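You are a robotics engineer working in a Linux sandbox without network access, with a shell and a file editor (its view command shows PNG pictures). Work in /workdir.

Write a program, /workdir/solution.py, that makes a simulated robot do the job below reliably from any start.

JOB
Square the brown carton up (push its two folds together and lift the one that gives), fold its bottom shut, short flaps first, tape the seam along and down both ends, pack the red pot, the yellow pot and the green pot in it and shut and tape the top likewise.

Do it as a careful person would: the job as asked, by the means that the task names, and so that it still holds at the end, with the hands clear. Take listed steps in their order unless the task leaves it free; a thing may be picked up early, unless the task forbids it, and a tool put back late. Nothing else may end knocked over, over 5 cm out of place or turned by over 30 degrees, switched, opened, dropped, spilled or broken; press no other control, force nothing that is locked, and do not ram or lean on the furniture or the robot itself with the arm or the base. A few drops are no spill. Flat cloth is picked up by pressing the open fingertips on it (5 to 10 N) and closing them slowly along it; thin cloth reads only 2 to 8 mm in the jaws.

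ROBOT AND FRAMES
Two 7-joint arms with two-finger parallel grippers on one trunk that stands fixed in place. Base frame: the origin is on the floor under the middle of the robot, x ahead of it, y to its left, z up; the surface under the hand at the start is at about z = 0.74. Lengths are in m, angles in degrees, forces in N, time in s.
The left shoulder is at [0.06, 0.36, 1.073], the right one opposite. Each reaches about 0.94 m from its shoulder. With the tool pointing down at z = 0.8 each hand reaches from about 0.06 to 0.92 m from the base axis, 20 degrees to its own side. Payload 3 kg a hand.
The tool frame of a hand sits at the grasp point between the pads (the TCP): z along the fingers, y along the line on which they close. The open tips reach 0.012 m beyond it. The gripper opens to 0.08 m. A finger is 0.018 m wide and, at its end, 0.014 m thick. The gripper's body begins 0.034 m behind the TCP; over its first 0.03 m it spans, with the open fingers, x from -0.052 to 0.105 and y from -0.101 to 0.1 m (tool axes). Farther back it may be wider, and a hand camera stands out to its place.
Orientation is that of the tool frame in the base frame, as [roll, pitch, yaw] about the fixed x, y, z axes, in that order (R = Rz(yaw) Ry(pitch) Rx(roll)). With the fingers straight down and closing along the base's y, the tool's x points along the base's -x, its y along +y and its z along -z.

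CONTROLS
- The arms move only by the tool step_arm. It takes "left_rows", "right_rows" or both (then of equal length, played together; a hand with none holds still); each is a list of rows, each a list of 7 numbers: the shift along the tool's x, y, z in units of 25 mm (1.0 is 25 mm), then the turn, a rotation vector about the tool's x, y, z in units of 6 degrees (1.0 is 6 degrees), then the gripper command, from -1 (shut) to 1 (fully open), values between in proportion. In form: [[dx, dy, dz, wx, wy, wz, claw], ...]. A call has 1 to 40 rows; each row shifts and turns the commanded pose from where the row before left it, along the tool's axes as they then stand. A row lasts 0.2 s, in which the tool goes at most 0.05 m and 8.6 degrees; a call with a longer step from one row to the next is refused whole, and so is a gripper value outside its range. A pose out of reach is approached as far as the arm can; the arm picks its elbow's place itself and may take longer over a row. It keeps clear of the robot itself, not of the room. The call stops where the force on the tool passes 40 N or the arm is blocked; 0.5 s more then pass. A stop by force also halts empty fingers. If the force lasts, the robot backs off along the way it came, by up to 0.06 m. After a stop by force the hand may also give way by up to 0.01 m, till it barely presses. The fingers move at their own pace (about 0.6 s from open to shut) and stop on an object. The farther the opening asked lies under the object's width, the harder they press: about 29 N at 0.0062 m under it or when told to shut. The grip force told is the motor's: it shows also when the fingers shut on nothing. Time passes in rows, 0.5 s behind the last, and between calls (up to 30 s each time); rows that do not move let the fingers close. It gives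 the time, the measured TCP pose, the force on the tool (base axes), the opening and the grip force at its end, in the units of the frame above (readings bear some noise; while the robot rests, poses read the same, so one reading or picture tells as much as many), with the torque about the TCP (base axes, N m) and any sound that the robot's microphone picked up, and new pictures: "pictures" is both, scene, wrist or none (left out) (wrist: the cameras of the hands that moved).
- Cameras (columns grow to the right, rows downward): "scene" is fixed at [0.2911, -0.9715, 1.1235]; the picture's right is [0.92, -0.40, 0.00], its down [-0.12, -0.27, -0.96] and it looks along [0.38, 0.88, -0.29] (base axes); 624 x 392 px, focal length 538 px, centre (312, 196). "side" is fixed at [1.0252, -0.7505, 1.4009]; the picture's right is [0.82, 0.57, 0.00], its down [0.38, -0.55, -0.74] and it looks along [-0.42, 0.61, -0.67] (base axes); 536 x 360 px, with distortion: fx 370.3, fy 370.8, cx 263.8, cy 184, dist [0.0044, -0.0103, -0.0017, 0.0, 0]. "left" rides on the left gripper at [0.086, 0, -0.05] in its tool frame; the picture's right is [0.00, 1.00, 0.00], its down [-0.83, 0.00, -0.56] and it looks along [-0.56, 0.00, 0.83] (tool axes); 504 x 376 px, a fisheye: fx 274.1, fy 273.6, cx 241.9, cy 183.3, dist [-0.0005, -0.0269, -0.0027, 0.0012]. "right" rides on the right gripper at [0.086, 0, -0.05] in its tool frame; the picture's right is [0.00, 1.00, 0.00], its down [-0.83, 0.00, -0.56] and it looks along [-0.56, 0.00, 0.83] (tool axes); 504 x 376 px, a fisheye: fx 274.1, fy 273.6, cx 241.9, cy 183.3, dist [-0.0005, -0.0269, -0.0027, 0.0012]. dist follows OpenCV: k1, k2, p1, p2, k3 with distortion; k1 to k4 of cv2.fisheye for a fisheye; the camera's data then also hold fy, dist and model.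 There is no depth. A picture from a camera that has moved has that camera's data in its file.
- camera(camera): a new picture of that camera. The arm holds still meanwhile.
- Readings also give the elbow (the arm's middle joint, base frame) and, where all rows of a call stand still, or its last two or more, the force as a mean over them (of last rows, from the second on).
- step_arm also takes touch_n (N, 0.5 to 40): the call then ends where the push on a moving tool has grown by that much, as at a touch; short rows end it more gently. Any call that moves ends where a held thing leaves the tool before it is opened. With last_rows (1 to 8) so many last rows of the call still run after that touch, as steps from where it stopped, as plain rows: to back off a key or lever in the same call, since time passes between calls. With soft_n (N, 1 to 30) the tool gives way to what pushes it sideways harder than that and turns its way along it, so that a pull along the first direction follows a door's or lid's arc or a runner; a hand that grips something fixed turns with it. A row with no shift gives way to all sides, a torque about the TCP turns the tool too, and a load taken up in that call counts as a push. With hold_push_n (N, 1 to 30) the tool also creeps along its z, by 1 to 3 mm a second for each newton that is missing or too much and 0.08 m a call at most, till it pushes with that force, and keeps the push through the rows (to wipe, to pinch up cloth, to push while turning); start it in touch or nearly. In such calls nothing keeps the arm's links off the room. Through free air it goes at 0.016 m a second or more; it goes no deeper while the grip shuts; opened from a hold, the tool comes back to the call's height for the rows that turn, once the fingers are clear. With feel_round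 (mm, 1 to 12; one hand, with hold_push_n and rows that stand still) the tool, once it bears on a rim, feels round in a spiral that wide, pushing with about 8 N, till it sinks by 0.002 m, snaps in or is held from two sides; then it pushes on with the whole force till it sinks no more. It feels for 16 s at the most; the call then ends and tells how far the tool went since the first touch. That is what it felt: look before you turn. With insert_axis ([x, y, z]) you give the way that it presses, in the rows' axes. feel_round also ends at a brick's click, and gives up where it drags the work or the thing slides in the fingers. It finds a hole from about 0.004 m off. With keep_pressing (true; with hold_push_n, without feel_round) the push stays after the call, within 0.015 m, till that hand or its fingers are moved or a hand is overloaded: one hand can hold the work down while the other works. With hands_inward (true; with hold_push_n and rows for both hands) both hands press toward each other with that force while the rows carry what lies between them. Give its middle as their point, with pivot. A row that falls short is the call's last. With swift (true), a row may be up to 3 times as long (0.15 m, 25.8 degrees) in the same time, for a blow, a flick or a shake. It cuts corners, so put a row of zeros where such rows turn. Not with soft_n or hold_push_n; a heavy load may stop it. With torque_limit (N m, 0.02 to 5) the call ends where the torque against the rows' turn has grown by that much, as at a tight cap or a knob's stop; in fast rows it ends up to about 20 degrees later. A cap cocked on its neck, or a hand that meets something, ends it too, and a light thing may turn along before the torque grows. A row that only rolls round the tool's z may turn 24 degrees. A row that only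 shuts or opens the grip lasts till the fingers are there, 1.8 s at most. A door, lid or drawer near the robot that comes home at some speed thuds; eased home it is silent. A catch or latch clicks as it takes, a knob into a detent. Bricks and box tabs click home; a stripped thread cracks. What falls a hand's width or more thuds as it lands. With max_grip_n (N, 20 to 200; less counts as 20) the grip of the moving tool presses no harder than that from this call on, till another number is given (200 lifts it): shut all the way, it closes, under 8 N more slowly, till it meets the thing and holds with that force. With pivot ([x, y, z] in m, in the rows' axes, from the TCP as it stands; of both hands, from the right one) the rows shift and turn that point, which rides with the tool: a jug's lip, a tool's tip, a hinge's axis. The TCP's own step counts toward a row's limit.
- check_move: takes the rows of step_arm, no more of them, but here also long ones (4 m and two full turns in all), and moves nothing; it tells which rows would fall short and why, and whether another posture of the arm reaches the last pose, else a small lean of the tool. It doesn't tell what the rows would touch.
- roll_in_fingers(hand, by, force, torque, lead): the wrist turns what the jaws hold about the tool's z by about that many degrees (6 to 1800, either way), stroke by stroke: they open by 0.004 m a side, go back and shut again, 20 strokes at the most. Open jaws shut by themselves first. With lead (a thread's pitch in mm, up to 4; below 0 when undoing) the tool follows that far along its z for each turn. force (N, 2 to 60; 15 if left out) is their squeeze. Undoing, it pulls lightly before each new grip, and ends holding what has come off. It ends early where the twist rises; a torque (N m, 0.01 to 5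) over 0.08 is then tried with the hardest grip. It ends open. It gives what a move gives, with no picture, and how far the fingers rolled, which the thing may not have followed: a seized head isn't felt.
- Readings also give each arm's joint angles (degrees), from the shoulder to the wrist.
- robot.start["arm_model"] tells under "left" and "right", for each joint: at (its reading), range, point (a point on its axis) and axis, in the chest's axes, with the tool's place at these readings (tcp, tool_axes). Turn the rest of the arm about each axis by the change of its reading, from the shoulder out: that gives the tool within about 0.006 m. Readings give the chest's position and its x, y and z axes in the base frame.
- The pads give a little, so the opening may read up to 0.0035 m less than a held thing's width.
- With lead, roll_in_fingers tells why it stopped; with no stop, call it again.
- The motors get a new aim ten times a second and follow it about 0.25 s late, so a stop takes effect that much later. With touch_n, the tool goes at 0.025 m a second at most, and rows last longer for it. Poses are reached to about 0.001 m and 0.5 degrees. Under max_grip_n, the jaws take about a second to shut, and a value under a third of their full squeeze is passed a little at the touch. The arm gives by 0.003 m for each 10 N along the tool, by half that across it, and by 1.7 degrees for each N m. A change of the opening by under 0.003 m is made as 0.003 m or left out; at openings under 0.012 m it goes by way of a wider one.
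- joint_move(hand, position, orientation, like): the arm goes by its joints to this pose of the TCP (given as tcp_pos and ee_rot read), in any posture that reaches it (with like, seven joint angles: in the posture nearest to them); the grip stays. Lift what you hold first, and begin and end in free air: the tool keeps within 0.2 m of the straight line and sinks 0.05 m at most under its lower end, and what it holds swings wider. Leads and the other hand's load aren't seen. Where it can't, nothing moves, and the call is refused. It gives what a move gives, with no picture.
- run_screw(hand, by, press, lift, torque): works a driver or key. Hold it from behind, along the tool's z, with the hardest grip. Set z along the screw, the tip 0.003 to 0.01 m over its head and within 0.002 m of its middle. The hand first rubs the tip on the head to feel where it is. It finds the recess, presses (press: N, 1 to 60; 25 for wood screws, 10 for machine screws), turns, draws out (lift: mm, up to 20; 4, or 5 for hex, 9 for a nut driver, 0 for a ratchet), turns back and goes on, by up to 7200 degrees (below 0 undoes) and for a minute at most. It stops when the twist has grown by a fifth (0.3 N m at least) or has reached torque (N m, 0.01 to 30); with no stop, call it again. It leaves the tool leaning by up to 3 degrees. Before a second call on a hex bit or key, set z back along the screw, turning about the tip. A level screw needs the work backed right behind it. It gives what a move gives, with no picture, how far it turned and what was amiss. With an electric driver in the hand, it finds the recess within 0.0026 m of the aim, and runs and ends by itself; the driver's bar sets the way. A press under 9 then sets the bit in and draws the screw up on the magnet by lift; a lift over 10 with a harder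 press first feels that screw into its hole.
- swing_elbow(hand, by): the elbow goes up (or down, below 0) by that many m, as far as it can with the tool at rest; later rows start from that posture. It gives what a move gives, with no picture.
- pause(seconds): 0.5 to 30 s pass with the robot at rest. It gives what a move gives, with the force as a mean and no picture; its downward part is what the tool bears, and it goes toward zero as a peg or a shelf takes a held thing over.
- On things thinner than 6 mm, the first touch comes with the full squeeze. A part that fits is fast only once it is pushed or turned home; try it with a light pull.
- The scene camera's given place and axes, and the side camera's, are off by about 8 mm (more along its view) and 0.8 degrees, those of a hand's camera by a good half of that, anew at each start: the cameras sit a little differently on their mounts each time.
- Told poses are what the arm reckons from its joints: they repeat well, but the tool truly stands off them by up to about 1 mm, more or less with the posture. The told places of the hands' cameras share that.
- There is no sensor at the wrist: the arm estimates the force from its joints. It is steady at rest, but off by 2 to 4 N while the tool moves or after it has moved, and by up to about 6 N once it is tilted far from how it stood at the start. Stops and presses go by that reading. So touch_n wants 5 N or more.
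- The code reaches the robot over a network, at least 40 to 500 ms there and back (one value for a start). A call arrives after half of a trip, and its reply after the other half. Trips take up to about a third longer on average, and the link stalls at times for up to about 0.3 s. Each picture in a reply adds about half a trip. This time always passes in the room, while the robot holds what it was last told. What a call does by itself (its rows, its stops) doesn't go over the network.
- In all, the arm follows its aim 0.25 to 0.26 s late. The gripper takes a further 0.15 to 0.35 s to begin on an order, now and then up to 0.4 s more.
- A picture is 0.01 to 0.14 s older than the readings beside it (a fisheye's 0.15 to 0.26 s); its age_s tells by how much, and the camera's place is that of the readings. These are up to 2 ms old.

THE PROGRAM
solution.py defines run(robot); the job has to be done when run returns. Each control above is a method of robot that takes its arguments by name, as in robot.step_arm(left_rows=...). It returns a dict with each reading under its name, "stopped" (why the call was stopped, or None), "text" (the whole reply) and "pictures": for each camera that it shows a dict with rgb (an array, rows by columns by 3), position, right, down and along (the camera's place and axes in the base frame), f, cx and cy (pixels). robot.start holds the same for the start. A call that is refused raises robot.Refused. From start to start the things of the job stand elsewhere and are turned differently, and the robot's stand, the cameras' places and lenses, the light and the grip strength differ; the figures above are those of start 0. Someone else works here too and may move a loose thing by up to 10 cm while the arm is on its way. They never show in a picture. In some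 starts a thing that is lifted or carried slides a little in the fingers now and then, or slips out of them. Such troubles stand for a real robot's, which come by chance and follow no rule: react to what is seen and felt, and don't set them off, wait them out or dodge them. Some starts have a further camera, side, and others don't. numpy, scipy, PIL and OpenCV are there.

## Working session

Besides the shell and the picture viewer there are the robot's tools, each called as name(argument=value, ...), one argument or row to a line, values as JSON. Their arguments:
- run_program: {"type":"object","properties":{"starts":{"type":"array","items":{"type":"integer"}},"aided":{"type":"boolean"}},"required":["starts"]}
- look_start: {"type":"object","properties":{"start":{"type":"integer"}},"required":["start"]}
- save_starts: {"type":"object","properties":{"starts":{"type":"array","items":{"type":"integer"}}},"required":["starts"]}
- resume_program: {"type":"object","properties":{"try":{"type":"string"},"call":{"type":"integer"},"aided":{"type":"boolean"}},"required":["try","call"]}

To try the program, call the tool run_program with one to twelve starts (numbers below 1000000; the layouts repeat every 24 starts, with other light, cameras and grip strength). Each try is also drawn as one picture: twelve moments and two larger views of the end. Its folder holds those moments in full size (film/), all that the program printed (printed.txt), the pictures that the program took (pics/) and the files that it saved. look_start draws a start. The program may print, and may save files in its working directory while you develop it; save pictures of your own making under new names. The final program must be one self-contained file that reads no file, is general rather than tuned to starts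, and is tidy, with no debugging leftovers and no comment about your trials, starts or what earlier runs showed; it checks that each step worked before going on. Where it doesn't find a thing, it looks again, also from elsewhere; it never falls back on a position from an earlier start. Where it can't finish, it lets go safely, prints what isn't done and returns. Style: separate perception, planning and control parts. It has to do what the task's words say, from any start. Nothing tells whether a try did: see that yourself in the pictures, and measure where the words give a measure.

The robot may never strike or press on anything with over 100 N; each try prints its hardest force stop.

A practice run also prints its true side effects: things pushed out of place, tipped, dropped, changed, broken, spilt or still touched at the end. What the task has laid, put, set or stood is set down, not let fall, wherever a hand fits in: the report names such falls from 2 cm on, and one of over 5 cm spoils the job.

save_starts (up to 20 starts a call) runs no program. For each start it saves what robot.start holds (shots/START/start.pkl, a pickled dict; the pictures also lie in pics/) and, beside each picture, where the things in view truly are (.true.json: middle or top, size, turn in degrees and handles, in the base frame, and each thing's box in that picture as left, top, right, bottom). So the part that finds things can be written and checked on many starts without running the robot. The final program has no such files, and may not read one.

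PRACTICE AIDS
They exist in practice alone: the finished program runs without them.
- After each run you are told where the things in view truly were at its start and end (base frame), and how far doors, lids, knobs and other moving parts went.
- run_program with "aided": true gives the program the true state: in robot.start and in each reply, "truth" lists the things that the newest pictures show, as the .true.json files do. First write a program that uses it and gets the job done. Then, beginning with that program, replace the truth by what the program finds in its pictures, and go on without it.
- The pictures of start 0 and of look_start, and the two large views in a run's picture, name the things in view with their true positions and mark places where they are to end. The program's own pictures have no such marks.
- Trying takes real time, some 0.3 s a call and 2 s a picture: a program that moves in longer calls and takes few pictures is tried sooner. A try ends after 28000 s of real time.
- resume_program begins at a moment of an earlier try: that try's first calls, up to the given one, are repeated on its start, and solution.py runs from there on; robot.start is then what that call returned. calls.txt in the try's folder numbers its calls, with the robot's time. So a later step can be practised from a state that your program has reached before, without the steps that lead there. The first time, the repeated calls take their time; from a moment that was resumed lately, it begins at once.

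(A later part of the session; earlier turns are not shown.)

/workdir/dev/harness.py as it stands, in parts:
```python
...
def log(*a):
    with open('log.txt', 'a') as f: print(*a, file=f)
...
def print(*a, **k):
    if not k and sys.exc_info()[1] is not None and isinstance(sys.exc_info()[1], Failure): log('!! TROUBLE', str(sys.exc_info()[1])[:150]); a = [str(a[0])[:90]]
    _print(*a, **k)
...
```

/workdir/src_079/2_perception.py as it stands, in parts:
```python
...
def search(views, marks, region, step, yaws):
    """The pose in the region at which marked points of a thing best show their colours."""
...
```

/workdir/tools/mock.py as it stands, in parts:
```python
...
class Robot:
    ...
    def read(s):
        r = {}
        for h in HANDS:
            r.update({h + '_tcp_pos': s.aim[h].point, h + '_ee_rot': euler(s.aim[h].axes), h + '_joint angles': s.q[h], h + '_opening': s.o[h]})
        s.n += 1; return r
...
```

resume_program(
  try="079_start41",
  call=252,
  aided=true,
)

```text
start 41: the program ran to its end; ended at 384 s after 14 calls; force stops 0; side effects: mail carton back bottom is still touched; mail carton front bottom is still touched; mail gun is still touched; picture: runs/084_start41/film.png
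truly, at the start (base frame, m): brown carton middle [0.671, -0.167, 0.742], turned -92.0 degrees; red pot middle [0.55, 0.119, 0.76], turned -1.0 degrees; brown carton inside top [0.626, -0.165, 0.818], turned -92.0 degrees; yellow pot middle [0.502, -0.014, 0.76], turned 105.0 degrees; green pot middle [0.699, 0.071, 0.76], turned -85.0 degrees; brown carton back bottom flap middle [0.576, -0.313, 0.751], turned to 0.0 degrees (shut 90.0, open 0.0); brown carton right bottom flap middle [0.578, -0.348, 0.744], turned to -0.0 degrees (shut 90.0, open 0.0); brown carton front bottom flap middle [0.582, -0.163, 0.742], turned to 0.0 degrees (shut 90.0, open 0.0); brown carton back wall middle [0.665, -0.316, 0.751], turned to 178.0 degrees (shut 90.0, open 0.0); brown carton right wall middle [0.663, -0.352, 0.744], turned to 2.0 degrees (shut 90.0, open 0.0); brown carton left bottom flap middle [0.588, -0.128, 0.748], turned to 0.0 degrees (shut 90.0, open 0.0); brown carton left wall middle [0.672, -0.132, 0.748], turned to 2.0 degrees (shut 90.0, open 0.0); brown carton back top flap middle [0.754, -0.32, 0.751], turned to 0.0 degrees (shut 90.0, open 0.0); brown carton right top flap middle [0.748, -0.355, 0.744], turned to -0.0 degrees (shut 90.0, open 0.0); brown carton front top flap middle [0.76, -0.17, 0.742], turned to 0.0 degrees (shut 90.0, open 0.0); brown carton left top flap middle [0.757, -0.135, 0.748], turned to 0.0 degrees (shut 90.0, open 0.0)
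truly, at the end (base frame, m): brown carton middle [0.594, 0.015, 0.866], turned 157.0 degrees; red pot middle [0.566, 0.2, 0.76], turned -1.0 degrees; brown carton inside top [0.565, -0.056, 0.911], turned 157.0 degrees; yellow pot middle [0.476, 0.246, 0.76], turned 105.0 degrees; green pot middle [0.731, 0.14, 0.76], turned -85.0 degrees; brown carton right bottom flap middle [0.495, -0.028, 0.913], turned to 90.0 degrees (shut 90.0, open 0.0); red tape gun middle [0.72, -0.124, 1.043], turned -95.0 degrees; brown carton right wall middle [0.46, -0.013, 0.866], turned to 89.1 degrees (shut 90.0, open 0.0); brown carton back bottom flap middle [0.548, -0.091, 0.917], turned to 90.3 degrees (shut 90.0, open 0.0); brown carton front bottom flap middle [0.579, -0.02, 0.917], turned to 90.3 degrees (shut 90.0, open 0.0); brown carton back wall middle [0.533, -0.126, 0.866], turned to 90.9 degrees (shut 90.0, open 0.0); brown carton right top flap middle [0.46, -0.013, 0.781], turned to -0.0 degrees (shut 90.0, open 0.0); brown carton left bottom flap middle [0.632, -0.083, 0.913], turned to 90.0 degrees (shut 90.0, open 0.0); brown carton back top flap middle [0.533, -0.125, 0.778], turned to 1.3 degrees (shut 90.0, open 0.0); brown carton front top flap middle [0.594, 0.014, 0.778], turned to 0.9 degrees (shut 90.0, open 0.0); brown carton left wall middle [0.667, -0.099, 0.866], turned to 89.1 degrees (shut 90.0, open 0.0)
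truly, parts that move: brown carton back bottom flap turns from 90 (shut) to 0 (open) degrees: 0 at the start, 0 to 90.3 on the way, 90.3 at the end; brown carton right bottom flap turns from 90 (shut) to 0 (open) degrees: -0 at the start, -0 to 90 on the way, 90 at the end; brown carton front bottom flap turns from 90 (shut) to 0 (open) degrees: 0 at the start, 0 to 90.3 on the way, 90.3 at the end; brown carton back wall turns from 90 (shut) to 0 (open) degrees: 178 at the start, 90.9 to 178 on the way, 90.9 at the end; brown carton right wall turns from 90 (shut) to 0 (open) degrees: 2 at the start, 2 to 89.1 on the way, 89.1 at the end; brown carton left bottom flap turns from 90 (shut) to 0 (open) degrees: 0 at the start, 0 to 90 on the way, 90 at the end; brown carton left wall turns from 90 (shut) to 0 (open) degrees: 2 at the start, 2 to 89.1 on the way, 89.1 at the end; brown carton back top flap turns from 90 (shut) to 0 (open) degrees: 0 at the start, 0 to 1.3 on the way, 1.3 at the end
-9 -45: 4.6 o22.4 
-9 -45: 4.5 o22.4 
-12 -45: 5.2 o22.6 
-7 -50: 5.3 o22.0 
-7 -44: 4.5 o22.2 
-7 -38: 4.4 o22.2 
-7 -32: 4.2 o22.2 
-7 -26: 4.2 o22.2 
-7 -20: 4.2 o22.2 
-7 -14: 4.2 o22.2
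```

```bash
cd /workdir && cat > /tmp/t5.py <<'EOF'
import glob,re,math
for f in sorted(glob.glob('/workdir/runs/0[5-8]*/log.txt')):
    L=open(f).read().split('\n'); g=None; step=None
    for i,l in enumerate(L):
        m=re.search(r'o2[12]\.\d\s+G(\d+)',l)
        if m: g=m.group(1)
        if l.startswith('=='): step=l.split()[1]
        if '"ready"' in l and 'roller' in l and int(f.split('/')[3][:3])<79:
            o=[]
            for k in L[i:i+6]:
                m=re.search(r'roller\[\s*(\S+)\s+(\S+)\s+(\S+)\s*\](.*)',k)
                if not m or 'rise' in k: break
                x,y,z=map(float,m.groups()[:3]); o.append('%.1f%s'%(-x*.925+y*.38,'R' if 'rip' in m.group(4) else ''))
                if 'rip' in m.group(4): break
            print(f.split('/')[3],step,'G',g,*o)
EOF
python3 /tmp/t5.py
```

```text
051_start0 7 G None -0.0 7.2R
052_start0 7 G None -0.2 7.3R
055_start0 15 G None -0.5 6.7R
056_start25 7 G None -0.2 7.8R
056_start27 7 G None -0.3 6.2
056_start33 7 G None -0.5 7.5R
056_start37 7 G None -0.2 6.1
056_start46 7 G None -1.3 7.1R
060_start25 7 G 39 -0.1 7.9R
060_start27 7 G 22 -0.1 4.9R
060_start33 7 G 35 -0.1 7.2R
060_start37 7 G 40 -0.1 6.3R
060_start40 7 G 40 0.2 7.7R
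062_start25 15 G 39 -0.5 7.4R
063_start26 7 G 44 -0.4 7.8R
063_start26 15 G 44 -0.4 7.4R
063_start28 7 G 38 -0.5 8.9R
063_start28 15 G 38 0.4 7.9R
063_start29 7 G 43 0.3 8.4R
063_start29 15 G 43 -0.6 7.8R
063_start31 7 G 36 -0.6 7.7R
063_start31 15 G 36 0.2 8.0R
063_start34 7 G 21 -0.1 5.2 5.5
063_start34 7 G 21 -0.5 5.1R
063_start34 7 G 21 -0.4 5.1 5.0 5.0 4.8R
063_start34 15 G 21 -0.1 4.9 5.1 4.8 4.8R
063_start34 15 G 21 -0.0 5.8
063_start36 7 G 43 -0.3 7.9R
063_start36 15 G 43 -0.4 8.6R
063_start38 7 G 44 -1.2 8.7R
063_start38 15 G 44 -0.4 7.8R
063_start39 7 G 23 -0.7 5.5R
063_start39 15 G 23 -0.3 5.8R
063_start41 7 G 21 -0.9 4.7 4.8 5.6
063_start41 7 G 21 -0.9 4.2 4.6 4.3 5.2 5.3
063_start41 15 G 20 -0.4 5.1 4.8 5.2 5.2 5.4
063_start42 7 G 36 -0.9 7.7R
063_start42 15 G 36 0.5 6.7R
063_start42 15 G 36 0.0 7.0R
063_start42 15 G 36 -1.1 7.2R
063_start42 15 G 36 -0.7 7.5R
063_start42 15 G 36 -0.1 7.0R
064_start41 7 G 21 -0.4 5.2 5.4 5.4 5.4 6.0
065_start41 7 G 21 1.0 6.4 0.7 5.7 2.0 0.6
065_start41 7 G 21 0.5 5.2 -0.7 4.7R
065_start41 7 G 20 0.4 4.8 -0.0 5.2R
```

```bash
cd /workdir && cat build.sh && wc -l src/*.py
```

```text
#!/bin/bash
# ./build.sh dev [LAST]  -> harness build ; ./build.sh exp FILE -> harness + experiment(job) ; ./build.sh -> final
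cd /workdir
if [ "$1" = dev ]; then (cat src/[1-5]_*.py dev/why.py dev/harness.py; echo "LAST = ${2:-99}") > solution.py
elif [ "$1" = exp ]; then (cat src/[1-5]_*.py dev/why.py dev/harness.py $2; echo "LAST = ${3:-99}") > solution.py
else cat src/[1-6]_*.py > solution.py; fi
python3 -m py_compile solution.py && wc -l solution.py
  309 src/1_common.py
  340 src/2_perception.py
  789 src/3_planning.py
   81 src/4_control.py
  555 src/5_job.py
   10 src/6_run.py
 2084 total
```

```bash
cd /workdir && cat src/5_job.py
```

```text
# ======================================================================================
# The job
# ======================================================================================

class Job:
    """The steps of the job. Each looks first, acts, and raises Failure unless it worked."""

    def __init__(self, robot):
        self.body = Body(robot)
        self.planner = Planner(robot.start)
        self.mounts = {hand: np.zeros(6) for hand in HANDS}
        self.scene = self.place = None
        self.former = None              # the carton before a change that has not been checked yet
        self.gun_home = None            # where the gun belongs, while it is not there
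        self.held = {}                  # for each hand, the name of what it holds
        self.pot_grip = None            # the pose in which the held pot was taken
        self.packed = []

    # ---- getting about ----

    def enter(self, ways, touched=(), load=(), apart_till=None):
        """Brings the hands to the first poses of the ways, in postures that can follow them."""
        score, tracks = self.planner.postures(ways, self.body.postures(), self.scene, touched, load, apart_till)
        if score < -0.1:
            raise Failure("the arms cannot reach it")
        waiting = list(ways)
        while waiting:
            routes = ((hand, self.planner.route(hand, self.body.postures(), tracks[hand][0], self.scene, load))
                      for hand in waiting)
            hand, route = next(((hand, route) for hand, route in routes if route), (None, None))
            if not route:
                raise Failure("the arms find no free way")
            for posture in route[:-1]:
                self.swing(hand, posture)
            self.swing(hand, route[-1], ways[hand][0])
            waiting.remove(hand)
        self.body.move({hand: way[:1] for hand, way in ways.items()})

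    def swing(self, hand, posture, pose=None, halvings=3):
        """Goes to the posture. A way that the robot refuses is taken in parts, and at last by rows."""
        pose = Pose(*(pose or self.planner.arms[hand].chain(posture))[:2], self.body.aim[hand].opening)
        try:
            self.body.swing(hand, pose, posture)
        except Refusal:
            if halvings:
                self.swing(hand, (self.body.postures()[hand] + posture) / 2, None, halvings - 1)
                self.swing(hand, posture, pose, halvings - 1)
            else:
                self.body.creep({hand: [pose]})

    def stand_off(self, *hands):
        ways = {hand: way for hand, way in stand_off(self.place).items() if hand in (hands or HANDS)
                and np.linalg.norm(way[0].point - self.body.aim[hand].point) > 0.001}
        if ways:
            self.enter(ways)

    # ---- looking ----

    def view(self, hand):
        return View(self.body.picture(hand), self.mounts[hand])

    def view_from(self, hand, poses):
        """A view from the first of the poses that the hand gets to easily, if there is one."""
        for pose in poses:
            if self.planner.postures({hand: [pose]}, self.body.postures(), self.scene)[0] > 0.5:
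                self.enter({hand: [pose]})
                return [self.view(hand)]
        return []

    def search_views(self, near):
        """More and more views of the table: from the hands' waiting places, from afar, from close by."""
        self.stand_off()
        views = [self.view(hand) for hand in HANDS]
        yield views
        self.enter(overview(0.05))
        views = views + [self.view(hand) for hand in HANDS]
        yield views
        for hand, azimuth in (("left", 100), ("right", -100), ("left", 180)):
            self.stand_off()
            views = views + self.view_from(hand, views_of(near.point(), azimuth, 25, 0.4))
            yield views

    def look_for(self, what, find, near):
        for views in self.search_views(near):
            found = find(views)
            if found:
                return found
        raise Failure(f"the {what} is not to be seen")

    def expect(self, carton):
        self.former, self.scene.carton = self.scene.carton, carton

    def see_carton(self):
        """Finds the carton as it is expected, as it was before, or more or less opened."""
        guesses = [guess for guess in (self.scene.carton, self.former) if guess]
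        if isinstance(guesses[0], Tube):
            guesses += [replace(guesses[0], skew=skew) for skew in (2.3, 17, 40, 75) if abs(skew - guesses[0].skew) > 8]
        self.scene.carton = self.look_for("carton", lambda views: find_carton(views, guesses, self.scene.room), guesses[0])
        self.former = None
        return self.scene.carton

    def see_pot(self, colour):
        self.scene.pots[colour] = self.look_for(
            colour + " pot", lambda views: find_pot(views, colour, self.scene), self.scene.pots.get(colour, self.place))

    def see_gun(self):
        self.scene.gun = self.look_for("tape gun", lambda views: find_gun(views, self.scene.room), self.gun_home or self.place)

    def see_tape(self):
        """Whether tape runs along the seam and down both ends."""
        box = self.see_carton()
        views = [self.view(hand) for hand in HANDS]
        if not seam_is_taped(views, box):
            return False
        for hand, poses in end_views(box).items():
            views += self.view_from(hand, poses)
            self.stand_off(hand)
        return all(end_is_taped(views, box, side) for side in (1, -1))

    def check_carton(self):
        views = [self.view(hand) for hand in HANDS if hand not in self.held]
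        if overlap(views, self.scene.carton.solids(), ["card", "orange"], self.scene.room) < 0.85:
            raise Failure("the carton has moved")

    # ---- taking hold and letting go ----

    def approach_carton(self, make):
        """Brings the hands through a manoeuvre's first two phases, which end close by the carton."""
        plan = make(self.scene.carton)
        self.enter(joined(plan), ["carton"])
        self.check_carton()
        self.body.creep(list(plan.values())[1])
        self.check_carton()
        return plan

    def holds(self, hand):
        """Whether the fingers still stand as far apart as what they took is wide."""
        least, most = (0.018, 0.03) if self.held.get(hand) == "gun" else (0.047, 0.059)
        return hand in self.held and least < self.body.opening(hand) < most

    def check_held(self, hand):
        if not self.holds(hand):
            raise Failure("the hand has lost what it held")

    def grasp(self, hand, name):
        self.body.grip(hand, 0)
        self.held[hand] = name
        self.check_held(hand)

    def set_down(self, hand, plan):
        self.body.move(plan["lower"], 0.015)
        self.check_held(hand)
        self.body.settle(plan["set"])
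        self.body.grip(hand, plan["off"][hand][0].opening)
        del self.held[hand]
        self.body.move(plan["off"], 0.02)

    def take_pot(self, colour, make):
        """Looks at the pot from right above it, then grips and lifts it. Gives the hand and the plan."""
        ways = joined(make(self.scene.pots[colour]))
        hand, = ways
        self.enter(ways, [colour])
        pot = find_pot([self.view(hand)], colour, self.scene)
        if pot is None or apart(pot.point(), self.scene.pots[colour].point()) > 0.006:
            raise Failure(f"the {colour} pot has moved")
        plan = make(pot)
        self.body.creep(plan["grip"])
        if overlap([self.view(hand)], pot_solids(pot), [colour], self.scene.room) < 0.6:
            raise Failure(f"the {colour} pot has moved")
        self.pot_grip = self.body.aim[hand]
        del self.scene.pots[colour]
        self.grasp(hand, colour)
        self.body.move(plan["lift"], 0.025)
        self.check_held(hand)
        return hand, plan

    def move_pot(self, colour, make, spot):
        hand, plan = self.take_pot(colour, make)
        self.body.move(plan["carry"], 0.025)
        self.set_down(hand, plan)
        self.scene.pots[colour] = spot

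    def take_gun(self):
        """Looks at the gun from right above it, then grips and lifts it. Gives its handle's look."""
        for _ in range(3):
            self.enter(joined(handle_gun(self.scene.gun), ["over", "grip", "lift"]), ["gun"])
            expected, gun = self.scene.gun, find_gun([self.view("right")], self.scene.room)
            self.scene.gun = gun
            if gun is None or apart(gun.point(), expected.point()) < 0.01 and abs(wrap(gun.yaw - expected.yaw)) < 5:
                break
        else:
            raise Failure("the tape gun does not lie still")
        if gun is None:
            raise Failure("the tape gun has moved")
        plan = handle_gun(gun)
        self.body.creep(plan["grip"])
        if overlap([self.view("right")], lying_gun_solids(gun)[:1], ["red"], self.scene.room) < 0.7:
            raise Failure("the tape gun has moved")
        self.gun_home, self.scene.gun = self.gun_home or gun, None
        self.grasp("right", "gun")
        width = handle_width(self.view("right"))
        self.body.move(plan["lift"], 0.025)
        self.gun_sag(width)
        return width

    def gun_sag(self, width):
        """By how many degrees the gun has sagged in the fingers since its handle looked that wide."""
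        self.check_held("right")
        sag = math.log(max(handle_width(self.view("right")), 1) / width) / 0.033
        if not -4 < sag < 9:
            raise Failure("the tape gun has slid in the fingers")
        return sag

    def put_gun_back(self):
        plan = handle_gun(self.gun_home)
        self.enter(joined(plan, ["lift", "lower", "set", "off"]), load=GUN_BALLS)
        self.set_down("right", plan)
        self.scene.gun, self.gun_home = self.gun_home, None

    def put_pot_back(self, hand):
        grip = self.pot_grip
        plan = put_pot(at_height(grip.point, TABLE), grip.axes, grip.point[2] - TABLE, 0.085, hand)
        self.enter(joined(plan), load=POT_BALLS)
        self.set_down(hand, plan)

    # ---- recovering ----

    def back_off(self, hand):
        """Takes a hand up and away from what it may touch."""
        pose, holding = self.body.aim[hand], hand in self.held
        if obstacles(self.scene).gap(hand_balls(*pose, GUN_BALLS if holding else ())) > 0.05:
            return
        if not holding:
            pose = shifted(pose, 0, max(pose.opening, min(self.body.opening(hand) + 0.02, OPEN)))
            self.body.grip(hand, pose.opening)
        level = pose.axes[2, 2] > -0.5 and not holding
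        back = shifted(pose, -0.045 * pose.axes[:, 2] * level + 0.01 * Z)
        self.body.move({hand: [back, shifted(back, np.clip(1.03 - back.point[2], 0.04, 0.2) * Z)]}, 0.015)

    def let_go(self):
        """Takes the hands clear and puts back what they hold."""
        self.held = {hand: name for hand, name in self.held.items() if self.holds(hand)}
        for hand in ("right", "left"):
            with contextlib.suppress(Failure):
                self.back_off(hand)
        for hand, name in list(self.held.items()):
            if name == "gun":
                self.put_gun_back()
            else:
                self.put_pot_back(hand)

    def look_round(self):
        """Finds the loose things anew."""
        self.see_carton()
        if not self.scene.gun:
            self.see_gun()
        for colour in POTS:
            if colour not in self.packed:
                self.see_pot(colour)

    def attempt(self, step, tries=5):
        """Does a step; after a failure it lets go, looks round and tries again."""
        for number in range(tries + 1):
            try:
                if number and self.scene:
                    self.let_go()
                if number == tries:
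                    break
                if number and self.place:
                    self.look_round()
                step()
                return True
            except Failure as failure:
                print(f"{failure}.".capitalize())
        return False

    # ---- the steps ----

    def survey(self):
        """Finds the room and the things, and learns the cameras' mounts from views all round."""
        views = []
        for forward in (0.0, 0.08, -0.08):
            self.body.move(overview(forward), 0.04)
            views += [self.view(hand) for hand in HANDS]
            room = find_room(views)
            self.scene = Scene(room, find_carton(views, [Tube(room.edge + 0.2, (room.left + room.right) / 2 + 0.1, -90)],
                                                 room, 0.28, 60, 0.75), find_gun(views, room))
            if self.scene.carton and self.scene.gun:
                break
        else:
            raise Failure("the flat carton or the tape gun is not to be seen")
        self.place = work_place(self.scene)
        for hand, side, ahead in (("left", 1, -0.15), ("right", -1, 0.28)):
            target = self.scene.carton.point(ahead)
            target[0] = min(target[0], 0.7)
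            toward = yaw_of(self.planner.arms[hand].pivots[0] - target)
            for aside, tilt, distance in ((-75, 30, 0.38), (75, 34, 0.34), (0, 22, 0.3)):
                views += self.view_from(hand, views_of(target, toward + side * aside, tilt, distance))
            self.stand_off(hand)
        self.scene, _ = calibrate(views, self.scene, list(self.mounts.values()))
        self.scene.room = find_room(views)
        self.scene.pots = {colour: pot for colour in POTS if (pot := find_pot(views, colour, self.scene))}
        self.scene, agreement = calibrate(views, self.scene, list(self.mounts.values()))
        if agreement < 0.88:
            raise Failure("the pictures do not agree with each other")
        self.place = work_place(self.scene)

    def clear_pots(self):
        """Puts aside the pots that stand where the carton is to be worked on."""
        space = WorkSpace(opening_place(self.scene, self.place), self.place)
        for _ in range(8):
            for colour in POTS:
                self.see_pot(colour)
            if not next(parkings(self.scene, space), None):
                return
            for colour, spot in itertools.islice(parkings(self.scene, space), 8):
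                if make := self.planner.choose(parking_moves(self.scene, colour, spot), colour, self.body.postures(), self.scene):
                    self.move_pot(colour, make, spot)
                    break
            else:
                raise Failure("the pots cannot be put aside")
        raise Failure("the pots stay in the way")

    def place_flat(self):
        """Slides the flat carton to where both hands have room at its folds."""
        for _ in range(5):
            flat, goal = self.see_carton(), opening_place(self.scene, self.place)
            if apart(flat.point(), goal.point()) < 0.012 and abs(flat.yaw - goal.yaw) < 4:
                return
            plan = self.approach_carton(lambda carton: drag(carton, goal))
            self.body.move(plan["press"], 0.004)
            self.body.move(plan["slide"], 0.01, 3)
            self.body.move(plan["off"])
            self.expect(goal)
        raise Failure("the flat carton does not slide into place")

    def open_fold(self, plan):
        """Pushes the flat carton's folds together, lifts the right one and straddles it."""
        try:
            self.body.move(plan["start"], 0.003, rest=0)
            self.body.move(plan["lift"], 0.005)
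        except Failure:
            way = self.scene.carton.ahead
            self.body.move({hand: [shifted(self.body.aim[hand], 0.02 * side * way)] for hand, side in zip(HANDS, (-1, 1))}, 0.004)
            raise
        self.body.move(plan["ease"], 0.012, rest=0)
        self.body.move(plan["straddle"])

    def square_up(self):
        if self.see_carton().skew >= 62:
            return
        plan = self.approach_carton(square_up)
        if "lift" in plan:
            self.open_fold(plan)
        self.expect(replace(self.scene.carton, skew=75))
        self.body.move(plan["raise"], 0.008, 3)
        self.body.move(plan["release"], 0.005, rest=0)
        self.body.move(plan["aside"], rest=0)
        for pose in plan["bend"]["right"]:
            self.body.move({"right": [pose]}, 0.005, 3, rest=0)
            if self.body.lag("right")[2] < -0.014:
                break
        self.body.move(plan["back"], 0.008, rest=0)
        self.body.move(plan["off"])
        if self.see_carton().skew < 62:
            raise Failure("the carton did not open")

    def stand_up(self):
        if isinstance(self.scene.carton, Tube):
            self.stand_off("left")
            plan = self.approach_carton(lambda tube: stand_up(tube, self.place))
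            self.body.grip("right", 0)
            self.expect(replace(self.place, skew=self.scene.carton.skew))
            self.body.move(plan["swing"], 0.03, 6, rest=0)
            self.body.move(plan["set"], 0.008)
            self.body.grip("right", 0.03)
            self.body.move(plan["off"])
        if isinstance(self.see_carton(), Tube):
            raise Failure("the carton does not stand")

    def fold_short_flaps(self):
        plan = self.approach_carton(fold_short_flaps)
        self.body.move(plan["fold"], 0.007)
        self.body.move(plan["bend"], 0.007)
        self.body.move(plan["off"], 0.015)
        self.expect(replace(self.scene.carton, skew=88, short_flaps=(92, 92)))
        if min(self.see_carton().short_flaps) < 70:
            raise Failure("a short flap sprang back")

    def fold_long_flaps(self):
        plan = self.approach_carton(fold_long_flaps)
        self.body.move(plan["fold"], 0.008, 4)
        self.body.move(plan["off"], 0.02)
        self.expect(replace(self.scene.carton, skew=90, long_flaps=(45, 45)))
        if min(self.see_carton().long_flaps) < 30:
            raise Failure("a long flap sprang back")

    def feel(self, taping, face, inward, wanted):
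        """Presses the roller on a face till it is held back by `wanted`, and notes where the face lay.

        The arm gives way to that push, and so does a weak grip, which the gun then prises open.
        """
        opening = self.body.opening("right")
        for _ in range(9):
            self.body.move(taping.plan()[face], 0.004)
            prised = max(0, self.body.opening("right") - opening - 0.00022)
            excess = self.body.lag("right", ROLLER_IN_HAND) @ inward + 8 * prised - wanted
            if abs(excess) < 0.0013 + 4 * prised:
                return
            setattr(taping, face, getattr(taping, face) + np.clip(1.2 * excess, -0.0035, 0.0035))
        raise Failure("the roller does not meet the carton")

    def press_tape(self, taping, phase):
        """Rolls on to that part of the far end, and presses harder till tape is heard to unroll."""
        self.body.sounds = ""
        self.body.move(taping.plan()[phase], 0.004)
        for _ in range(4):
            if "rip" not in self.body.sounds:
                taping.far = max(taping.far - 0.0015, -0.01)
                self.body.move(taping.plan()[phase])

    def start_tape(self, taping):
        """Sticks the tape's end on. A weak grip bears a quick dab better than a steady push."""
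        self.press_tape(taping, "low")
        for dab in itertools.count():
            if "rip" in self.body.sounds:
                return
            self.body.move(taping.plan()["ready"])
            if dab == 4:
                raise Failure("the tape does not stick")
            self.body.move(taping.plan()["low"])

    def cut_tape(self, poses):
        """Tilts the gun onto its blade till the tape is heard to part."""
        self.body.sounds = ""
        for pose in poses:
            if "snap" not in self.body.sounds:
                self.body.move({"right": [pose]}, 0.004, 3)

    def bring_box_in_reach(self):
        """Slides the box back to the work place if the gun could not go round it where it stands."""
        for _ in range(3):
            shut = replace(self.scene, carton=replace(self.scene.carton, long_flaps=(90, 90)), gun=None)
            ways = joined(Taping(shut.carton, 10).plan())
            if self.planner.postures(ways, self.body.postures(), shut, ["carton"], GUN_BALLS)[0] > 0:
                return
            goal = replace(self.scene.carton, x=self.place.x, y=self.place.y, yaw=self.place.yaw)
            plan = self.approach_carton(lambda carton: slide_box(carton, goal))
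            self.body.move(plan["slide"], 0.004, 1.5)
            self.body.move(plan["off"])
            self.expect(goal)
            self.see_carton()

    def lay_tape(self):
        """The left hand holds the flaps, then the box, while the right one draws the gun over it."""
        hold = self.approach_carton(hold_flaps)
        self.body.move(hold["press"], 0.004)
        self.expect(replace(self.scene.carton, long_flaps=(90, 90)))
        box = self.scene.carton
        handle = self.take_gun()
        taping = self.planner.taping(self.body.postures(), self.scene)
        self.enter(joined(taping.plan()), ["carton"], GUN_BALLS, apart_till=taping.together())
        taping.sag = self.gun_sag(handle)
        self.body.move(joined(taping.plan(), ["beside", "ready"]), 0.02)
        self.start_tape(taping)
        self.press_tape(taping, "middle")
        self.press_tape(taping, "high")
        self.body.move(taping.plan()["rise"], 0.005, rest=0)
        self.feel(taping, "top", -Z, 0.006)
        self.body.move(taping.plan()["begin"], 0.005)
        self.body.move(hold["off"], rest=0)
        self.body.move(taping.plan()["seam"], 0.015)
        hold = hold_box(box)
        self.enter(joined(hold), ["carton"])
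        self.body.move(hold["near"], rest=0)
        self.body.move(hold["press"], 0.005)
        self.body.move(taping.plan()["round"], 0.005, 6)
        self.feel(taping, "near", box.ahead, 0.005)
        self.body.move(taping.plan()["down"], 0.005)
        self.cut_tape(taping.plan()["cut"]["right"])
        self.body.move(taping.plan()["off"], 0.012)
        self.body.move(hold["off"])
        self.put_gun_back()

    def tape(self):
        if not self.see_tape():
            self.bring_box_in_reach()
            self.lay_tape()
            if not self.see_tape():
                raise Failure("the tape does not run along the seam and down both ends")
        if self.gun_home:
            self.take_gun()
            self.put_gun_back()

    def turn_over(self):
        if not self.scene.carton.closed_below:
            plan = self.approach_carton(turn_over)
            self.body.move(plan["clamp"], 0.005)
            self.body.move(plan["lift"], 0.015)
            self.expect(Box(*pose_of(self.scene.carton), closed_below=True))
            self.body.move(plan["turn"], 0.015, 6)
            self.body.move(plan["set"], 0.01)
            self.body.move(plan["off"], 0.015)
        if not self.see_carton().closed_below:
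            raise Failure("the carton has not turned over")

    def spread_long_flaps(self):
        plan = self.approach_carton(spread_long_flaps)
        self.body.move(plan["bend"], 0.01)
        self.body.move(plan["off"], 0.02)
        self.expect(replace(self.scene.carton, long_flaps=(-53, -53)))
        if max(self.see_carton().long_flaps) > -42:
            raise Failure("a long flap does not stay open")

    def fetching_move(self, colour, scene, least):
        return self.planner.choose(fetching_moves(scene.carton, len(self.packed)), colour, self.body.postures(), scene, least)

    def bring_to_box(self, colour):
        """Moves a pot to a spot from which it can be taken the way the box needs."""
        for spot in spots_by_box(self.scene, colour)[:10]:
            if self.fetching_move(colour, replace(self.scene, pots={**self.scene.pots, colour: spot}), 0.25):
                if make := self.planner.choose(parking_moves(self.scene, colour, spot), colour, self.body.postures(), self.scene):
                    return self.move_pot(colour, make, spot)
        raise Failure(f"the {colour} pot cannot be reached")

    def pack(self, colour):
        for _ in range(3):
            self.see_pot(colour)
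            if make := self.fetching_move(colour, self.scene, 0.12):
                break
            self.bring_to_box(colour)
        else:
            raise Failure(f"the {colour} pot cannot be reached")
        self.enter(make_room(self.place))
        hand, _ = self.take_pot(colour, make)
        plan = packing_move(self.scene.carton, len(self.packed))
        self.enter(joined(plan), ["carton"], POT_BALLS)
        self.check_held(hand)
        self.set_down(hand, plan)
        if not pot_in_box([self.view(hand)], colour, self.scene.carton):
            raise Failure(f"the {colour} pot is not in the box")
        self.packed.append(colour)

    def steps(self):
        def shutting(end):
            return [(f"fold the short {end} flaps", self.fold_short_flaps),
                    (f"fold the long {end} flaps", self.fold_long_flaps), (f"tape the {end}", self.tape)]
        return [("find the things", self.survey), ("put the pots aside", self.clear_pots),
                ("lay the carton ready", self.place_flat), ("square the carton up", self.square_up),
                ("stand it on end", self.stand_up), *shutting("bottom"), ("turn it over", self.turn_over),
                ("open its top", self.spread_long_flaps),
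                *[(f"pack the {colour} pot", functools.partial(self.pack, colour)) for colour in POTS],
                *shutting("top")]
```

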